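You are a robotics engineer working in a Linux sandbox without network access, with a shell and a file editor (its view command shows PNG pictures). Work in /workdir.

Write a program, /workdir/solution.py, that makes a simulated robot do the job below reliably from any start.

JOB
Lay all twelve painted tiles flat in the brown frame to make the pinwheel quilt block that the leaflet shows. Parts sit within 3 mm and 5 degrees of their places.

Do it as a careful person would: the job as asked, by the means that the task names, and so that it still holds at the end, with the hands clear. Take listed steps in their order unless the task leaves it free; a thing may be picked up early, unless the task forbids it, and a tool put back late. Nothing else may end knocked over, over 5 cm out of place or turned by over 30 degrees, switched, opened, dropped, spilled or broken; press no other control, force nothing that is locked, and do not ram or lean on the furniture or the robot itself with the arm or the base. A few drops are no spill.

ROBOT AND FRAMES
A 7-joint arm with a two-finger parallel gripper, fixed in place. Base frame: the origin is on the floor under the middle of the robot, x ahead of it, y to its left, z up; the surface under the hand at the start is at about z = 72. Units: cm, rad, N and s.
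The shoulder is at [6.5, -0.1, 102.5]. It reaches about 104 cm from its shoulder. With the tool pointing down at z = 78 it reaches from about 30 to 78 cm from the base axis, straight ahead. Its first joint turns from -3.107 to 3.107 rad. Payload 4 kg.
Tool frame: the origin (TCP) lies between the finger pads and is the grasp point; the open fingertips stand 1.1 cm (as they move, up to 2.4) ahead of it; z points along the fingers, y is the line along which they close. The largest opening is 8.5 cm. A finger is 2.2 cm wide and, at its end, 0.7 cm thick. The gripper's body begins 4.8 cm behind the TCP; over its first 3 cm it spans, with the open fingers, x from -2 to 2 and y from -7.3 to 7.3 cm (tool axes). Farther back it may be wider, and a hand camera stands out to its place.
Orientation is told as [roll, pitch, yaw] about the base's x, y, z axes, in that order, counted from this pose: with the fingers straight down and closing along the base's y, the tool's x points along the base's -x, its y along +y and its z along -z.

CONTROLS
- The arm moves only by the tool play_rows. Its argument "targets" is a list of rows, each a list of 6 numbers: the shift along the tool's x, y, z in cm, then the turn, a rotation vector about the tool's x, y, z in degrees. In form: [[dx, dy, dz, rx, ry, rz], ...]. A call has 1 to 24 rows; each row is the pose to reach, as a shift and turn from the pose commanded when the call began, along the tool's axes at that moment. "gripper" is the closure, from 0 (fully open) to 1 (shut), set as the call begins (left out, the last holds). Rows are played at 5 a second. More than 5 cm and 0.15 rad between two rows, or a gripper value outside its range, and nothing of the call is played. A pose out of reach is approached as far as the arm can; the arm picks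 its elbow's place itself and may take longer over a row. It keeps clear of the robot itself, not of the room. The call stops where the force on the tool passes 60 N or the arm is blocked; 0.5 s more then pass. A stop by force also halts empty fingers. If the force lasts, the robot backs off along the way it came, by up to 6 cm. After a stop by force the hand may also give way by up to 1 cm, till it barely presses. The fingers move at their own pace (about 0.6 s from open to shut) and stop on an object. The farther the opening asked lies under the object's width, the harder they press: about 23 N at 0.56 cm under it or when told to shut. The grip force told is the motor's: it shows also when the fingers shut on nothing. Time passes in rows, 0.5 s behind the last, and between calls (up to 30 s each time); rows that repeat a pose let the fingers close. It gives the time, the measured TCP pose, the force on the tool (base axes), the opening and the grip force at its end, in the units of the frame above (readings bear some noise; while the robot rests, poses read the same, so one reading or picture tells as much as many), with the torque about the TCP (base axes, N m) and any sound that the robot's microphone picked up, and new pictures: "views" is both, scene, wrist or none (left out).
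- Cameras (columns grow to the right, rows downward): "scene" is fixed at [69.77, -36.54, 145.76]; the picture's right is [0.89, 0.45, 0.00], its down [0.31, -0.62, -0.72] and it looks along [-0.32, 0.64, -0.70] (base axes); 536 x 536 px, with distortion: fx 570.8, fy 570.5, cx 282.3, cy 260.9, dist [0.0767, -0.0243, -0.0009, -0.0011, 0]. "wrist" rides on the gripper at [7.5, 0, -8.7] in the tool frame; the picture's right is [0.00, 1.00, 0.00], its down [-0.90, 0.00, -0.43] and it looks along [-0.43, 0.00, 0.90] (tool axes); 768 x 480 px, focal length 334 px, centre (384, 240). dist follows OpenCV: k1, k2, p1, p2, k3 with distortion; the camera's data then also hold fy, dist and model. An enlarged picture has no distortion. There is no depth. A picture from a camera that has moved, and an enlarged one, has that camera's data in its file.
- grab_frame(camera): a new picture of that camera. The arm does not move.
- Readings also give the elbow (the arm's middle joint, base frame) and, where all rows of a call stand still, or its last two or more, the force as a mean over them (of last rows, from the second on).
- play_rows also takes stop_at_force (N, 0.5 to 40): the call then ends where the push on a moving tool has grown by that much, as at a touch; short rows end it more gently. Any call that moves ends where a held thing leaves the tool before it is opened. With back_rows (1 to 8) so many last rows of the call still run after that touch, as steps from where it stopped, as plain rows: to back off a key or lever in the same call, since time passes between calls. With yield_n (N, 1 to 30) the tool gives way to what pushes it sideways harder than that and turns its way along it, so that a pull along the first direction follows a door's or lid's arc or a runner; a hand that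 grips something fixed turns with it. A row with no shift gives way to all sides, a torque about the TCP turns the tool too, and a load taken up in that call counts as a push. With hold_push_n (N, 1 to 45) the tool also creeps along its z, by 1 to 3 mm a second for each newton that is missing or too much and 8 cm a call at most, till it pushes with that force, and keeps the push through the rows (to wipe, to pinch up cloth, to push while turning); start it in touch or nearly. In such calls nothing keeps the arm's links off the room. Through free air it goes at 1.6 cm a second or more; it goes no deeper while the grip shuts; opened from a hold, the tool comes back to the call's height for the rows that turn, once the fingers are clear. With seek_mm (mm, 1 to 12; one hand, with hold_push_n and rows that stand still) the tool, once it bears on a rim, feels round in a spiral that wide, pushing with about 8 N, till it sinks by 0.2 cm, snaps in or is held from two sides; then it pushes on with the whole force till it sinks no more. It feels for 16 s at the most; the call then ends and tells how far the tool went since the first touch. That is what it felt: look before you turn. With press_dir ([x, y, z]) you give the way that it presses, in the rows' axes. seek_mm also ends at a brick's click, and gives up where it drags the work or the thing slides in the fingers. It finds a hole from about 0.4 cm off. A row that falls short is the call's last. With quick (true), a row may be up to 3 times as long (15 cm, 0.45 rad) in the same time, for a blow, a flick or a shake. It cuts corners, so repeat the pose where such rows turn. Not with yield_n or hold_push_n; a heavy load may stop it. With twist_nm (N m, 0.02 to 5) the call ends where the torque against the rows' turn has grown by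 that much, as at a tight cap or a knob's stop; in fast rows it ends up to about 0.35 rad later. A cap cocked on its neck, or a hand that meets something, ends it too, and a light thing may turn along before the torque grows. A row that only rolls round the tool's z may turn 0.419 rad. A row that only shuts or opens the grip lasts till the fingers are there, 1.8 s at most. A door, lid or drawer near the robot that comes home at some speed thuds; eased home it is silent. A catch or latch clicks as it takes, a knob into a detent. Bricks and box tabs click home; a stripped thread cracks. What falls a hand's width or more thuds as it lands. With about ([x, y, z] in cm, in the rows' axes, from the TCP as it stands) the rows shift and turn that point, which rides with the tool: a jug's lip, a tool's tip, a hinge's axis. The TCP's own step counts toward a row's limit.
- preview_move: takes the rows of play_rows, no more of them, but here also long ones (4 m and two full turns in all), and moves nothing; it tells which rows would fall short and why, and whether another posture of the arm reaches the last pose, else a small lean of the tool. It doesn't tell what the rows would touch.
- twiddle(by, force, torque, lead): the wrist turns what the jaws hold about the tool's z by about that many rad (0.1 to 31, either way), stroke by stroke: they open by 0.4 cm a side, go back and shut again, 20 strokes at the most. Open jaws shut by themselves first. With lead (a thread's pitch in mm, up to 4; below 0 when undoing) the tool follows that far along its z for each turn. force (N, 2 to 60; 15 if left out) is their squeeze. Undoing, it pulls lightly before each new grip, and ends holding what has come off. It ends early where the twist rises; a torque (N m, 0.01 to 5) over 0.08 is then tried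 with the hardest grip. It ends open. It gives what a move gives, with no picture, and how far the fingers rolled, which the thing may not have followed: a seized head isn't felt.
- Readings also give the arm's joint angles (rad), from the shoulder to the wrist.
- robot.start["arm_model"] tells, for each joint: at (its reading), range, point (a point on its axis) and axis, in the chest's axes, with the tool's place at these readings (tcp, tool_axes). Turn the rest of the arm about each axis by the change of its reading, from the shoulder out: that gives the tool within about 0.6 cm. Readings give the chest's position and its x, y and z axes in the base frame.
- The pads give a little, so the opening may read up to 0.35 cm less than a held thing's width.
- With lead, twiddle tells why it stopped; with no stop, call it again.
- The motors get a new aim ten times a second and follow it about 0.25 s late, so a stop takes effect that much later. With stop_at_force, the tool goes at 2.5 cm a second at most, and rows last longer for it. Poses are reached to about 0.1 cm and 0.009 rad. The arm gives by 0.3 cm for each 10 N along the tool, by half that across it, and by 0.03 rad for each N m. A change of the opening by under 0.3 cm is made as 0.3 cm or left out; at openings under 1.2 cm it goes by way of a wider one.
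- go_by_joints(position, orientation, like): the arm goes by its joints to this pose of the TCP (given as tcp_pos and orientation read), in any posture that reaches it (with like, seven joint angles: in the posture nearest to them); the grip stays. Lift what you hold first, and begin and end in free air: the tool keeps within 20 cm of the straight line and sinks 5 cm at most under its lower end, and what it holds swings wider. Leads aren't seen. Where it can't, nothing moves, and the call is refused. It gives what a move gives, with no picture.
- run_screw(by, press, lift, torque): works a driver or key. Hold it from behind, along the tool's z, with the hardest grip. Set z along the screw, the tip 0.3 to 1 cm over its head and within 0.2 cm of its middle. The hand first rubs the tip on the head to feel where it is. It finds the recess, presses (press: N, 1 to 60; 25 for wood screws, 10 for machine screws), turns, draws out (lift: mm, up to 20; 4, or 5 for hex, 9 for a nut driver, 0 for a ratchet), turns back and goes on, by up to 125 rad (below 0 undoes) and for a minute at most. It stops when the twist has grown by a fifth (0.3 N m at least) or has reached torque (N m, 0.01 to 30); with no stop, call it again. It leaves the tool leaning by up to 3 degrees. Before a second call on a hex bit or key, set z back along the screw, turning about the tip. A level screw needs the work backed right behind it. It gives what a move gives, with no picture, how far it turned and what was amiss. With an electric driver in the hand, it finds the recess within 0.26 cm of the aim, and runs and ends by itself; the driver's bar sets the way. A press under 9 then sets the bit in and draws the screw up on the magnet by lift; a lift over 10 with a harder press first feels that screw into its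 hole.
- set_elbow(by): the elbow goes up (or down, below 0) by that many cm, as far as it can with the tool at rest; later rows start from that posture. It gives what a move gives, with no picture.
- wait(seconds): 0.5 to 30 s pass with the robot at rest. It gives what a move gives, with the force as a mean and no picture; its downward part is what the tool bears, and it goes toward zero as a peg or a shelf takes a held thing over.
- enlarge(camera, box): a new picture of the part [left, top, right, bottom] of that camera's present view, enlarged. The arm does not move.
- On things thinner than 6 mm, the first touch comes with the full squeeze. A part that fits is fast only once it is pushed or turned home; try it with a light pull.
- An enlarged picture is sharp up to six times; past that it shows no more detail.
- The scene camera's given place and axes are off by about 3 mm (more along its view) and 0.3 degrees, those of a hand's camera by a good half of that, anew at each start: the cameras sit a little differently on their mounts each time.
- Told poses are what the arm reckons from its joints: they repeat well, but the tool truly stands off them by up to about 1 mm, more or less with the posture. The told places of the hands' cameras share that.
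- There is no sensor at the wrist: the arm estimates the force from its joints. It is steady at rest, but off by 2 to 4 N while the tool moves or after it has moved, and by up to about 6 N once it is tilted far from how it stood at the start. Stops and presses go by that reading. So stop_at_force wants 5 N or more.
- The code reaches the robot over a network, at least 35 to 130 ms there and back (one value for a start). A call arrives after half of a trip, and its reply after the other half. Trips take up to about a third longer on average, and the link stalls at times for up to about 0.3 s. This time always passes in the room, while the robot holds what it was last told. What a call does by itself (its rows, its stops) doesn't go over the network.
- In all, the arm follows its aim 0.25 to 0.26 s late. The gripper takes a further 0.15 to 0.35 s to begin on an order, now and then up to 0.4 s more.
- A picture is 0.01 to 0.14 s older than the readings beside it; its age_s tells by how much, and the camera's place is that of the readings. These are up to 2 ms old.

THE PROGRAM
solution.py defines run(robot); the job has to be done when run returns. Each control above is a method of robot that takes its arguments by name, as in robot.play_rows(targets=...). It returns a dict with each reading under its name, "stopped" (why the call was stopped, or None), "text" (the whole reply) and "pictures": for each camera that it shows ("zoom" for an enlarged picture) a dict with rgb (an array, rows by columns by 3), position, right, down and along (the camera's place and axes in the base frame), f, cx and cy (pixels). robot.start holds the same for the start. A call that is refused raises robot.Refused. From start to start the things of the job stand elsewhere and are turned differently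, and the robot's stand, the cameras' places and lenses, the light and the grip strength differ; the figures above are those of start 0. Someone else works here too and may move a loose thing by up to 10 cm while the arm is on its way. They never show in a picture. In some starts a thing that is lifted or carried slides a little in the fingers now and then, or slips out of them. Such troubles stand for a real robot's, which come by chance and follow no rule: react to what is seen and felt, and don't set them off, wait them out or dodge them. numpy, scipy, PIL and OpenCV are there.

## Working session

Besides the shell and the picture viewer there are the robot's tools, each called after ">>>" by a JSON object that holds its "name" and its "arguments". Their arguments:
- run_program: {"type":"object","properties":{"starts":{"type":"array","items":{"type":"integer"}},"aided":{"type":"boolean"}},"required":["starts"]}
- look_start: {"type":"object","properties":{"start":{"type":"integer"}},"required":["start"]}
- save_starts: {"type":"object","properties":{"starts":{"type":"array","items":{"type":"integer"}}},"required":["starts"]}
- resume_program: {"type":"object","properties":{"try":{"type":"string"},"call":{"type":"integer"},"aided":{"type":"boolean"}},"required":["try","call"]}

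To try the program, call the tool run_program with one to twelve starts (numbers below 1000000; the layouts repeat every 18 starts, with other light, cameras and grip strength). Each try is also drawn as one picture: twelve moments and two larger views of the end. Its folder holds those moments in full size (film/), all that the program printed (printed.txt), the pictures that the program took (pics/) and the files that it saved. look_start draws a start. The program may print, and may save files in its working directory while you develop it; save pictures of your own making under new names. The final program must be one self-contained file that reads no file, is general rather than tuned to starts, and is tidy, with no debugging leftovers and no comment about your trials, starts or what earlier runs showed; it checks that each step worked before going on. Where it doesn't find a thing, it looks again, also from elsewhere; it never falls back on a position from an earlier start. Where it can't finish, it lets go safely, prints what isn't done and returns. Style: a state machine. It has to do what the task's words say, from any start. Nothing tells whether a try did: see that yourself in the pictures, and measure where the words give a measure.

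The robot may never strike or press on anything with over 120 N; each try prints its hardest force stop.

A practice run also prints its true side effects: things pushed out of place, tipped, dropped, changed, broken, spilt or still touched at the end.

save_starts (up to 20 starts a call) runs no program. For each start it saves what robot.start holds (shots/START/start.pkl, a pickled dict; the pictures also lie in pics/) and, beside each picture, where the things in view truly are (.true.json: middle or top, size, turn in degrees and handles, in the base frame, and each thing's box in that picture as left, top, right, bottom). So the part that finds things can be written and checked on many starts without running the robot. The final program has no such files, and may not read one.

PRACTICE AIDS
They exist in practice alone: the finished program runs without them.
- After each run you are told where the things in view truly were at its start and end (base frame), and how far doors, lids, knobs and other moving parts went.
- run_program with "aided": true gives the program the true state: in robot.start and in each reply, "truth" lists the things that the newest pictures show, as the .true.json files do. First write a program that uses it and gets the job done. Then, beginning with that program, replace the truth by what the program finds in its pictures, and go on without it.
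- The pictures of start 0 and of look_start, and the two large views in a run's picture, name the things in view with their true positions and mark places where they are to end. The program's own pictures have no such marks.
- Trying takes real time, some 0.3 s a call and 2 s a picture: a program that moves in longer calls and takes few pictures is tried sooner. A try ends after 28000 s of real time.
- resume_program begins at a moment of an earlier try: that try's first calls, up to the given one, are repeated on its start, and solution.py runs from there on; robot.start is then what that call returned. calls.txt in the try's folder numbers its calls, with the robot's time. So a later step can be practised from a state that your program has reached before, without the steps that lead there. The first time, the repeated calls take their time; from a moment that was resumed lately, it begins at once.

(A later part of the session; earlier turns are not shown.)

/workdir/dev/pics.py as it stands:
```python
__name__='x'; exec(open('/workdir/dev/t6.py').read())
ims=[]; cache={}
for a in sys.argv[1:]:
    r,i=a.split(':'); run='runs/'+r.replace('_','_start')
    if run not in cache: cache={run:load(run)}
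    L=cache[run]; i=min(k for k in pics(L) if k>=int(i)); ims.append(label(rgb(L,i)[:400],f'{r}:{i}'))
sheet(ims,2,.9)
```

View /workdir/dev/v.png

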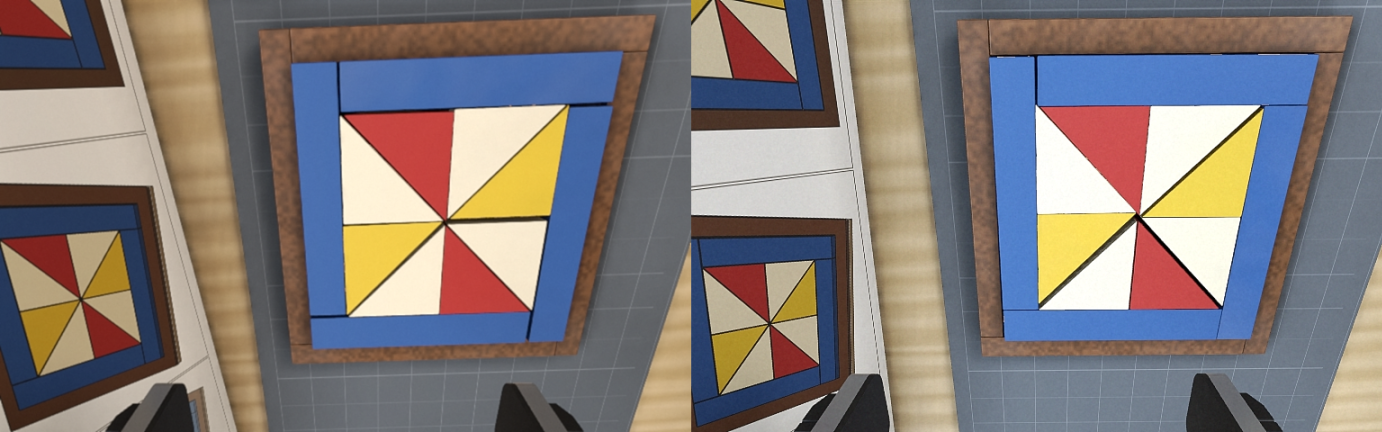

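```bash
cd /workdir && f() { awk -v a=$2 -v b=$3 '{ if (match($0,/\[[0-9]+\]/)) {n=substr($0,RSTART+1,RLENGTH-2)+0; if(n>0) c=n} if (c>=a && c<=b) print }' runs/$1/trace.txt | sed 's/verify>judge q([^)]*)/V/; s/the force on the tool.*//' | grep -v "nudge>verify\|pick>carry\|set_aside>verify" | cut -c1-165; }; f 019_start16 351 381; echo; f 019_start16 465 535 | grep -v align.align; echo; f 019_start16 628 900 | grep -v "choose>inspect\|align>align"; python3 dev/pics.py 019_16:360 019_16:492 019_16:665 019_16:667
```

```text
[351] recover>verify c c c c
[355] V laid [0, 1, 2, 3, 4, 5, 6, 7, 8] strays [('cream', '(40.4 46.2 74.4)', 94)]
[359] choose>topple 
[359] topple>choose 
[362] choose>inspect slot 9 cream (53.9 13.0 74.0) cost 0.02
[362] inspect>pick q1.00 err(0.06 0.03 0.02) dyaw 0.5 tilt 0/0 cost 0.00 rp(0 0) swing -1.6
[371] align STOPPED [41.42 45.58 80.05] 4.16 38.3
[373] recover>carry c c
[376] align>set_aside q(1.00 0.94) hold(-0.17 0.01 0.46)(0.1 0.8 0.2) at (0.11 -0.33 3.97) -0.3d t0.5 gaps(-0.14 0.28 0.31 0.31 -0.26 0.48 0.18)
[377] set_aside STOPPED [33.13 53.73 79.32] 4.16 38.0
[379] recover>carry c c
[381] carry>set_aside 

[466] align>insert q(1.00 0.99) hold(0.07 -0.04 -0.01)(-0.1 -0.6 0.0) at (-0.12 -0.07 1.75) -0.4d t0.2 gaps(0.20 0.25 0.24 0.17 0.38 0.23 0.47)
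[467] insert>release q(1.00 0.99) hold(0.02 -0.03 -0.02)(-0.1 -0.8 0.0) at (0.05 -0.04 0.63) 0.1d t0.4 gaps(0.12 0.12 0.32 0.24 0.44 0.36 0.53) q3 0.5 sw -2.5
[473] V (0.04 0.06 0.01) -0.0d t0.1 gaps(0.21 0.05 0.25 0.26 0.54 0.42 0.59) err(0.04 -0.02 0.01) dyaw -0.0 tilt 0/0
[477] choose>inspect slot 10 cream (33.6 54.2 74.0) cost 0.02
[477] inspect>pick q1.00 err(-0.02 0.07 0.02) dyaw 0.2 tilt 0/0 cost 0.00 rp(-0 0) swing -1.9
[488] align>insert q(1.00 0.96) hold(-0.01 -0.02 0.05)(-0.0 -0.7 -0.0) at (-0.01 0.38 1.64) -1.4d t0.3 gaps(0.45 -0.17 -0.21 0.41 0.46 -0.09 0.37)
   [490] stopped: stopped in row 6: 
[489] insert>align q(1.00 0.86) hold(-0.01 -0.05 -0.02)(-0.1 -0.7 -0.0) at (-0.08 0.39 1.35) -1.4d t0.1 gaps(0.47 -0.12 -0.20 0.36 0.40 -0.14 0.38) q3 0.1 sw -0.9
[495] align>insert q(1.00 0.88) hold(0.01 -0.02 0.05)(-0.1 -0.9 -0.0) at (-0.10 0.38 1.64) -1.4d t0.1 gaps(0.47 -0.10 -0.21 0.34 0.39 -0.15 0.37)
   [497] stopped: stopped in row 9: 
[496] insert>align q(1.00 0.85) hold(-0.03 -0.03 0.06)(-0.0 -0.3 -0.1) at (-0.15 0.33 1.25) -1.5d t0.7 gaps(0.47 -0.03 -0.26 0.27 0.34 -0.15 0.32 0.58) q3 0.1 sw -0.
[502] align>insert q(1.00 0.82) hold(-0.03 -0.02 0.01)(-0.1 -0.8 -0.1) at (-0.09 0.49 1.58) -1.5d t0.2 gaps(0.56 -0.20 -0.09 0.44 0.51 -0.23 0.49)
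   [504] stopped: stopped in row 8: 
[503] insert>align q(1.00 0.81) hold(0.01 -0.02 -0.00)(-0.1 -0.8 -0.0) at (-0.13 0.46 1.41) -1.4d t0.3 gaps(0.55 -0.14 -0.13 0.38 0.48 -0.23 0.46) q3 0.1 sw -0.9
[509] align>insert q(1.00 0.83) hold(-0.01 -0.05 0.03)(-0.1 -0.9 -0.1) at (-0.02 0.44 1.59) -1.5d t0.2 gaps(0.50 -0.20 -0.15 0.44 0.46 -0.14 0.44)
   [511] stopped: stopped in row 6: 
[510] insert>align q(0.98 0.80) hold(-0.01 -0.04 0.02)(-0.1 -0.6 -0.0) at (-0.13 0.37 1.42) -1.4d t0.2 gaps(0.49 -0.08 -0.22 0.32 0.38 -0.16 0.36) q3 0.1 sw -0.9
[516] align>insert q(1.00 0.82) hold(-0.03 -0.02 0.01)(-0.1 -0.8 -0.0) at (-0.05 0.42 1.62) -1.5d t0.2 gaps(0.48 -0.17 -0.17 0.41 0.43 -0.15 0.42)
   [518] stopped: stopped in row 7: 
[517] insert>set_aside q(1.00 0.79) hold(0.00 -0.04 0.01)(-0.1 -0.8 0.0) at (-0.13 0.31 1.37) -1.4d t0.3 gaps(0.44 -0.03 -0.29 0.27 0.35 -0.11 0.30 0.56) q3 0.1 sw -
[528] V laid [0, 1, 2, 3, 4, 5, 6, 7, 8, 9] strays []
[532] judge>nudge slot 4 (0.06 -0.21 0.00) -4.2d t0.0 gain 0.29

[628] recover>verify c c c
[632] V laid [0, 1, 2, 3, 4, 5, 6, 7, 8, 9, 10] strays [('cream', '(44.6 40.5 74.0)', 0)]
[636] inspect>choose 
[643] inspect>choose 
[650] inspect>choose 
[657] inspect>choose 
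[664] inspect>shove room -0.44 cost 20.83
[668] shove>pick 
   [670] stopped: stopped in row 3: 
[669] pick>choose w 5.0 f 0.1
[672] inspect>choose 
[679] inspect>shove room -0.34 cost 19.48
[683] shove>pick 
   [685] stopped: stopped in row 3: 
[684] pick>choose w 5.04 f 0.0
[687] inspect>shove room -0.44 cost 20.55
[691] shove>pick 
   [693] stopped: stopped in row 5: 
[692] pick>choose w 5.04 f 0.1
[695] inspect>choose 
[702] inspect>pick q0.98 err(0.03 0.07 0.03) dyaw 0.3 tilt 0/0 cost 0.70 rp(0 0) swing -2.0
[710] carry>set_aside 
[718] V laid [0, 1, 2, 3, 4, 5, 6, 7, 8, 9, 10] strays []
[722] inspect>pick q1.00 err(-0.04 0.04 -0.01) dyaw -0.3 tilt 0/0 cost 0.00 rp(0 0) swing 1.8
[734] align>insert q(0.98 0.99) hold(-0.11 0.01 -0.01)(-0.1 1.0 -0.2) at (0.05 -0.00 1.65) -0.2d t0.6 gaps(0.11 0.11 0.25 0.08 0.25 0.12 0.26 0.14 0.13)
[735] insert>release q(1.00 0.99) hold(-0.10 0.03 0.05)(-0.1 0.5 -0.1) at (0.09 0.02 0.66) -0.1d t0.6 gaps(0.11 0.07 0.29 0.10 0.27 0.14 0.28 0.16 0.15) q3 0.2 sw -2
[741] V (0.06 0.07 -0.00) 0.2d t0.1 gaps(0.19 0.02 0.28 0.07 0.25 0.16 0.25 0.14 0.18) err(0.02 0.04 0.02) dyaw 0.3 tilt 0/0
[745] judge>nudge slot 0 (0.05 0.06 0.00) 0.0d t0.1 gain 0.06
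[752] V (0.05 0.01 0.01) 0.2d t0.0 gaps(0.18 0.15 0.22 0.00 -0.00 0.11 0.05 0.03) err(-0.04 -0.03 -0.03) dyaw 0.4 tilt 0/0
[756] judge>nudge slot 0 (0.05 0.01 0.01) 0.2d t0.0 gain 0.05
[763] V (-0.03 0.02 0.00) 0.4d t0.0 gaps(0.10 0.18 0.18 -0.02 -0.01 0.04 0.02 0.10) err(0.06 -0.05 0.01) dyaw 0.4 tilt 0/0
[767] judge>nudge slot 1 (0.07 0.07 0.00) 0.0d t0.0 gain 0.07
[774] V (-0.05 0.06 -0.00) -0.0d t0.0 gaps(0.08 0.01 -0.01 0.57 0.03 0.18 0.13 0.01) err(-0.01 -0.03 -0.01) dyaw 0.2 tilt 0/0
[778] judge>nudge slot 1 (-0.05 0.06 -0.00) -0.0d t0.0 gain 0.06
[785] V (-0.06 0.02 0.00) -0.1d t0.1 gaps(0.04 0.02 -0.00 0.52 0.00 0.15 0.13 0.04) err(0.09 -0.01 -0.02) dyaw 0.2 tilt 0/0
[789] judge>nudge slot 3 (0.07 0.08 -0.01) -0.1d t0.1 gain 0.08
[796] V (0.06 0.04 0.00) 0.1d t0.0 gaps(0.17 0.11 -0.01 0.18 -0.01 -0.00 0.02 0.02) err(0.06 -0.00 -0.00) dyaw 0.3 tilt 0/0
[800] judge>nudge slot 3 (0.06 0.04 0.00) 0.1d t0.0 gain 0.06
[807] V (-0.05 0.07 -0.00) -0.1d t0.1 gaps(0.08 0.11 0.05 0.17 -0.02 -0.00 0.12 -0.00) err(0.04 0.08 0.01) dyaw -0.1 tilt 0/0
[811] judge>press slot 5 (-0.02 0.07 0.15) -0.4d t2.9 gain 0.00
[811] press>verify 
[814] V (0.00 0.14 -0.00) 0.3d t0.1 gaps(0.28 0.02 0.32 0.06 0.14 0.04 0.37 0.18 -0.04) err(-0.05 -0.04 0.00) dyaw 0.3 tilt 0/0
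[818] judge>nudge slot 0 (-0.03 0.08 -0.01) -0.0d t0.1 gain 0.08
[825] V (-0.03 0.02 -0.00) 0.4d t0.0 gaps(0.01 0.08 0.26 -0.01 -0.01 0.02 0.01 0.10) err(0.01 -0.05 -0.03) dyaw 0.0 tilt 0/0
[829] judge>nudge slot 3 (-0.03 0.07 -0.01) -0.1d t0.0 gain 0.08
[836] V (-0.01 -0.01 0.00) -0.2d t0.0 gaps(0.09 0.04 0.01 0.10 -0.01 0.00 0.08 0.07) err(0.07 -0.00 -0.01) dyaw -0.1 tilt 0/0
[840] choose>report 
All twelve tiles lie in their places.
[840] report>None 
  0 (-0.03 0.01 0.00) 0.4d t0.0 0.10
  1 (-0.04 0.00 -0.00) -0.2d t0.0 0.16
  2 (0.01 0.04 -0.00) -0.1d t0.0 0.12
  3 (-0.01 -0.01 0.00) -0.2d t0.0 0.06
  4 (-0.02 0.10 0.00) -0.1d t0.0 0.33
  5 (0.04 0.09 0.00) -0.0d t0.0 0.34
  6 (0.15 0.25 0.00) 0.4d t0.0 0.99
  7 (-0.06 0.07 0.00) -0.5d t0.0 0.34
  8 (0.25 -0.12 0.00) 0.4d t0.0 0.96
  9 (0.11 -0.01 0.00) -0.2d t0.0 0.38
  10 (0.03 0.04 0.00) -0.2d t0.0 0.18
  11 (0.04 0.02 0.00) -0.2d t0.0 0.14
```

View /workdir/dev/v.png

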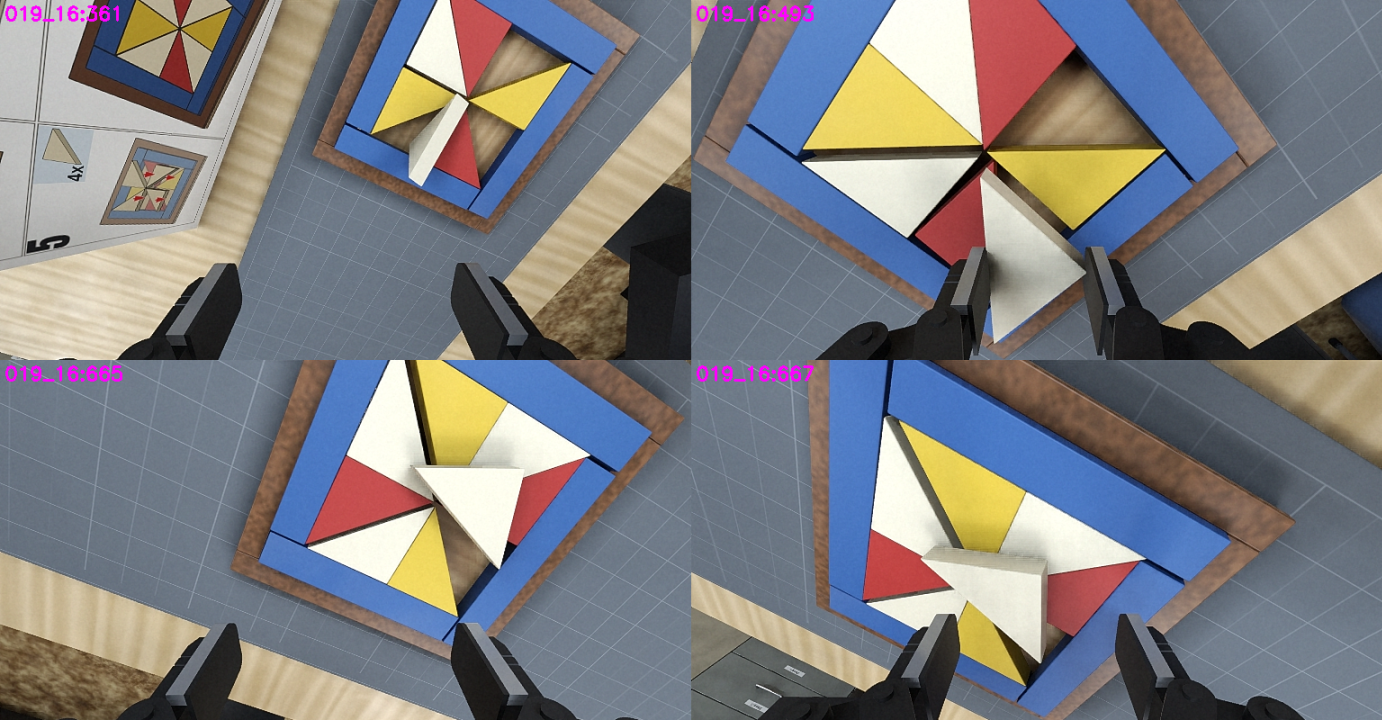

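```bash
cd /workdir && ls && ls dev src runs && wc -l src/*.py && cat dev/mk.sh && cat src/a_geometry.py
```

```text
dev
pics
runs
shots
solution.py
src
src_v0
src_v1
src_v2
src_v3
start0
dev:
_resume.py
aided.py
base.py
bench.py
bview.py
cal15.pkl
calls.py
col.py
dbg.py
e1.py
kin.py
lib.py
m1.py
mk.sh
mksnap.py
mont.py
p1.py
p2.py
p3.py
p4.py
p5.py
p6.py
p7.py
pics.py
rec.py
replay.py
resume.py
show.py
snap.py
st.py
sub.py
sum.py
t1.py
t10.py
t11.py
t12.py
t2.py
t20.py
t21.py
t22.py
t23.py
t3.py
t4.py
t5.py
t6.py
t7.py
t8.py
t9.py
v.png
x1.py
x_chaos.py
x_top.py

runs:
002_start0
003_start1
004_start1
005_start15
007_start0
007_start13
007_start8
008_start0
009_start0
010_start0
011_start0
011_start13
012_start0
013_start0
014_start13
014_start5
015_start1
015_start2
015_start3
015_start4
015_start6
015_start7
015_start8
015_start9
016_start1
017_start1
018_start0
018_start10
018_start11
018_start12
018_start14
018_start15
018_start16
018_start17
018_start2
018_start6
019_start0
019_start15
019_start16
019_start9

src:
a_geometry.py
b_vision.py
c_arm.py
d_table.py
e_job.py
  292 src/a_geometry.py
  393 src/b_vision.py
  112 src/c_arm.py
  176 src/d_table.py
  607 src/e_job.py
 1580 total
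#!/bin/sh
cd /workdir
if [ "$1" = final ]; then cat src/[a-z]_*.py > solution.py; else cat src/[a-z]_*.py dev/rec.py dev/dbg.py $1 > solution.py; fi
python3 -c "import solution" && wc -l solution.py; rm -rf __pycache__
"""Lay twelve painted tiles into the frame as the pinwheel quilt block of the leaflet.

Lengths are in cm and angles in rad. Tiles, frame, board and leaflet are prisms of known shape
whose poses are fitted to the edges in the hand camera's pictures. The state machine is class Job.
"""
from collections import Counter, namedtuple
from contextlib import suppress
from functools import lru_cache
from itertools import product

import cv2
import numpy as np
from scipy.spatial.transform import Rotation

# ---------------------------------------------------------------- the things and the design

THICK = 1.4
PATCH, BORDER, SEAM = 6.0, 2.4, 0.06
FRAME_OUTER, FRAME_INNER = 20.06, 16.9
FRAME_HEIGHT, RIM_HEIGHT = 1.5, 0.7
BOARD_LENGTH, BOARD_WIDTH, BOARD_THICK = 88.0, 29.5, 0.6
LEAFLET_WIDTH, LEAFLET_HEIGHT, LEAFLET_LEAN = 42.0, 30.3, np.radians(30)
TABLE_Z = 72.0
SHIFT_ALLOWED, TURN_ALLOWED = 0.3, np.radians(5)
UP = np.array([0.0, 0.0, 1.0])


def rectangle(length, width):
    return np.array([[-1, -1], [1, -1], [1, 1], [-1, 1]]) * [length / 2, width / 2]


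# A tile's origin is the middle of its top face's grip line, and its y axis runs along that line.
TRIANGLE_HEIGHT = PATCH / np.sqrt(2) - SEAM / 2 * (1 + np.sqrt(2))
TRIANGLE = np.array([[-1, -0.5], [1, -0.5], [0, 0.5]]) * TRIANGLE_HEIGHT
STRIP = rectangle(2 * PATCH + BORDER - SEAM, BORDER - SEAM)
OUTLINES = {"blue": STRIP, "red": TRIANGLE, "yellow": TRIANGLE, "cream": TRIANGLE}


def wrap(angle, period=2 * np.pi):
    return (angle + period / 2) % period - period / 2


def heading(angle):
    return np.array([np.cos(angle), np.sin(angle), 0.0])


def turn(vector):
    return cv2.Rodrigues(np.asarray(vector, float))[0]


def turn_vector(matrix):
    return Rotation.from_matrix(matrix).as_rotvec()


def norm(vector):
    return float(np.linalg.norm(vector))


def ramp(value, low, high):
    return np.clip((value - low) / (high - low), 0.0, 1.0)


def grid(*axes):
    return np.array(list(product(*axes)), float)


class Pose:
    """A place p and axes R. a @ b chains two poses, and a(points) carries points out of a."""

    def __init__(self, p=(0, 0, 0), R=None):
        self.p = np.array(p, float)
        self.R = np.eye(3) if R is None else np.array(R, float)

    @staticmethod
    def level(p, yaw):
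        return Pose(p, turn(UP * yaw))

    def __matmul__(self, other):
        return Pose(self(other.p), self.R @ other.R)

    def __call__(self, points):
        return np.asarray(points, float) @ self.R.T + self.p

    def inverse(self):
        return Pose(-self.R.T @ self.p, self.R.T)

    def moved(self, shift, spin=(0, 0, 0)):
        return Pose(self.p + shift, turn(spin) @ self.R)

    def step_to(self, other):
        return np.r_[other.p - self.p, turn_vector(other.R @ self.R.T)]

    def flat_at(self, z):
        return Pose.level((*self.p[:2], z), self.yaw)

    @property
    def yaw(self):
        return float(np.arctan2(self.R[1, 0] - self.R[0, 1], self.R[0, 0] + self.R[1, 1]))

    @property
    def tilt(self):
        return float(np.arccos(np.clip(self.R[2, 2], -1, 1)))


def spun(angle):
    return Pose.level((0, 0, 0), angle)


def outward_normals(outline):
    sides = np.roll(outline, -1, -2) - outline
    return sides[..., ::-1] * [1, -1] / np.linalg.norm(sides, axis=-1, keepdims=True)


def gap_between(outlines, other):
    """The gap between each of some convex outlines and another one; negative where they overlap."""
    def beyond(a, b):
        offsets = b[..., None, :, :] - a[..., :, None, :]
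        return (offsets * outward_normals(a)[..., None, :]).sum(-1).min(-1).max(-1)

    return np.maximum(beyond(outlines, other), beyond(other, outlines))


class Prism:
    """A convex outline, counter-clockwise, that reaches from its pose down by its depth."""

    def __init__(self, colour, outline, depth, pose):
        self.colour, self.outline, self.depth, self.pose = colour, outline, depth, pose
        self.normals = outward_normals(outline)
        self.offsets = (self.normals * outline).sum(1)

    def top(self):
        return self.pose(np.c_[self.outline, np.zeros(len(self.outline))])

    def corners(self):
        return np.vstack([self.top(), self.top() - self.pose.R[:, 2] * self.depth])

    def footprint(self):
        return cv2.convexHull(self.corners()[:, :2].astype(np.float32))[:, 0].astype(float)

    def rims(self):
        """The top face's edges as (start, end, height of the wall under it)."""
        return [(a, b, self.depth) for a, b in zip(self.outline, np.roll(self.outline, -1, 0))]

    def parts(self):
        return [self]

    def heights_over_faces(self, points, margin=0.0):
        local = self.pose.inverse()(np.atleast_2d(points))
        sides = local[:, :2] @ self.normals.T - self.offsets
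        return np.c_[sides, local[:, 2], -self.depth - local[:, 2]] - margin

    def distance(self, points):
        """A lower bound of the points' distance from the prism; negative inside it."""
        return self.heights_over_faces(points).max(1)

    def entries(self, starts, ends, margin):
        """The share of the way from each start to its end at which the prism begins; infinite if it is missed."""
        start, end = self.heights_over_faces(starts, margin), self.heights_over_faces(ends, margin)
        rate = end - start
        rate[np.abs(rate) < 1e-9] = 1e-9
        crossing = -start / rate
        enter = np.where(rate < 0, crossing, 0.0).max(1)
        leave = np.where(rate > 0, crossing, 1.0).min(1)
        return np.where(enter < leave, enter, np.inf)

    def hides(self, eye, points, margin=0.0):
        return self.entries(eye, points, margin) < 1

    def room_under(self, points, margin):
        """How far each point can sink until it meets the prism, taken as wider by the margin."""
        return self.entries(points + UP * 10, points - UP * 30, margin) * 40 - 10 + margin


def room_over(solids, points, margin=-0.15):
    return np.min([solid.room_under(points, margin) for solid in solids], axis=0)


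class Tile(Prism):
    def __init__(self, colour, pose):
        super().__init__(colour, OUTLINES[colour], THICK, pose)
        self.width = float(np.ptp(self.outline[:, 1]))

    @property
    def stands(self):
        return self.pose.tilt > 0.7

    def middle(self):
        return self.corners().mean(0)

    def sole(self):
        """Points along the edges of the face that is turned down."""
        corners = self.corners()
        low = corners[corners[:, 2].argsort()[:4]] if self.stands else corners[len(self.outline):]
        return np.linspace(low[:, None], low[None], 15).reshape(-1, 3)

    def turned(self, spin):
        """The pose after a turn about the tile's middle."""
        return Pose(self.middle(), turn(spin)) @ Pose(self.pose.p - self.middle(), self.pose.R)

    def ways(self, pose):
        """The poses that look the same: a strip may lie either way round."""
        return [pose, pose @ spun(np.pi)] if self.colour == "blue" else [pose]

    def face_points(self):
        """Points spread over the top face, away from its edges."""
        points = grid(np.arange(-7, 7.1, 0.5), np.arange(-2, 2.1, 0.5), [0])
        return self.pose(points[(points[:, :2] @ self.normals.T - self.offsets).max(1) < -0.3])


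class Frame(Prism):
    """The frame. Its origin is level with the rim, and its y axis points to the leaflet."""

    def __init__(self, pose):
        super().__init__("brown", rectangle(FRAME_OUTER, FRAME_OUTER), FRAME_HEIGHT, pose)

    def rims(self):
        inner = rectangle(FRAME_INNER, FRAME_INNER)
        return super().rims() + [(b, a, RIM_HEIGHT) for a, b in zip(inner, np.roll(inner, -1, 0))]

    def rails(self):
        rail = rectangle(FRAME_OUTER, (FRAME_OUTER - FRAME_INNER) / 2) + [0, (FRAME_OUTER + FRAME_INNER) / 4]
        return [Prism("brown", rail, FRAME_HEIGHT, self.pose @ spun(k * np.pi / 2)) for k in range(4)]

    def parts(self):
        floor = Prism("wood", self.outline, FRAME_HEIGHT - RIM_HEIGHT, self.pose.moved(-UP * RIM_HEIGHT))
        return self.rails() + [floor]


def leaflet_on(foot):
    """The leaflet with the room behind it, from the level pose of its lower edge's middle."""
    sheet = foot @ Pose(R=turn((np.pi / 2 - LEAFLET_LEAN, 0, 0))) @ Pose((0, LEAFLET_HEIGHT / 2, 0))
    return Prism("cream", rectangle(LEAFLET_WIDTH, LEAFLET_HEIGHT), 20.0, sheet)


# A tile's place in the frame's axes, and the aim for it, a little farther out to widen the last gaps.
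Slot = namedtuple("Slot", "colour place aim")


def slots(colour, quarters, x, y, yaw, outward):
    place = Pose.level((x, y, THICK - RIM_HEIGHT), yaw)
    return [Slot(colour, spun(k * np.pi / 2) @ place, spun(k * np.pi / 2) @ place.moved((*outward, 0)))
            for k in quarters]


DESIGN = (slots("blue", range(4), BORDER / 2, PATCH + BORDER / 2, 0, (0.06, 0.1))
          + slots("red", (1, 3), -PATCH / 4, PATCH * 3 / 4, -np.pi / 4, (0, 0.11))
          + slots("yellow", (0, 2), -PATCH / 4, PATCH * 3 / 4, -np.pi / 4, (0, 0.11))
          + slots("cream", range(4), PATCH / 4, PATCH * 3 / 4, np.pi / 4, (0.05, 0.02)))

# ---------------------------------------------------------------- the hand's shape

FINGER_WIDTH = 2.2
DOWN = np.diag([1.0, -1.0, -1.0])
CAMERA = np.array([7.5, 0.0, -8.7])
HAND_BODY = np.vstack([grid((-2.5, 2.5), (-7.5, 0, 7.5), (-4.8, -9)), grid((6, 10), (-4.5, 0, 4.5), (-7, -12)),
                       grid((-5, 5), (-5, 5), (-12, -18, -24, -30))])


def hand_down(p, facing):
    """The tool pointing down, with its camera standing out in the direction of the angle facing."""
    return Pose.level(p, facing) @ Pose(R=DOWN)


def facing_of(tool):
    return Pose(R=tool.R @ DOWN).yaw


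def fingertip_lead(opening):
    """How far the fingertips stand ahead of the TCP; they swing on a link."""
    return float(np.sqrt(5.75 ** 2 - (opening / 2 - 0.55) ** 2) - 3.32)


def finger_points(opening):
    """Points on the ends of both fingers, in tool axes."""
    pad = grid(np.linspace(-0.5, 0.5, 5) * FINGER_WIDTH, (0.05, 0.4, 0.75), (0, -1))
    back = np.vstack([grid((-0.8, 0, 0.8), [1.2], [-0.3]), grid((-0.8, 0, 0.8), [1.5], (-1.2, -2.4))])
    finger = np.vstack([pad, back]) + [0, opening / 2, fingertip_lead(opening)]
    return np.vstack([finger, finger * [1, -1, 1]])


def hand_blocks(opening):
    """Corner points, in tool axes, of convex blocks that enclose the fingers and the palm."""
    half, tip = opening / 2, fingertip_lead(opening)

    def slab(x, inner, outer, z):
        return [[sx * x, y, z] for sx in (-1, 1) for y in (inner, outer)]

    finger = [slab(1.1, half, half + 0.75, tip) + slab(1.1, half, half + 0.75, tip - 3.8),
              slab(0.8, half + 0.3, half + 1.3, tip - 0.2) + slab(0.8, half + 0.3, half + 1.9, tip - 4.0),
              slab(2.0, half + 0.2, half + 2.0, tip - 3.6) + slab(2.0, 0.7, 7.3, -6.5)]
    palm = slab(3.0, -3.5, 3.5, -5.4) + slab(3.0, -3.5, 3.5, -7.0)
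    return [np.array(block) * [1, side, 1] for block in finger for side in (-1, 1)] + [np.array(palm)]
```

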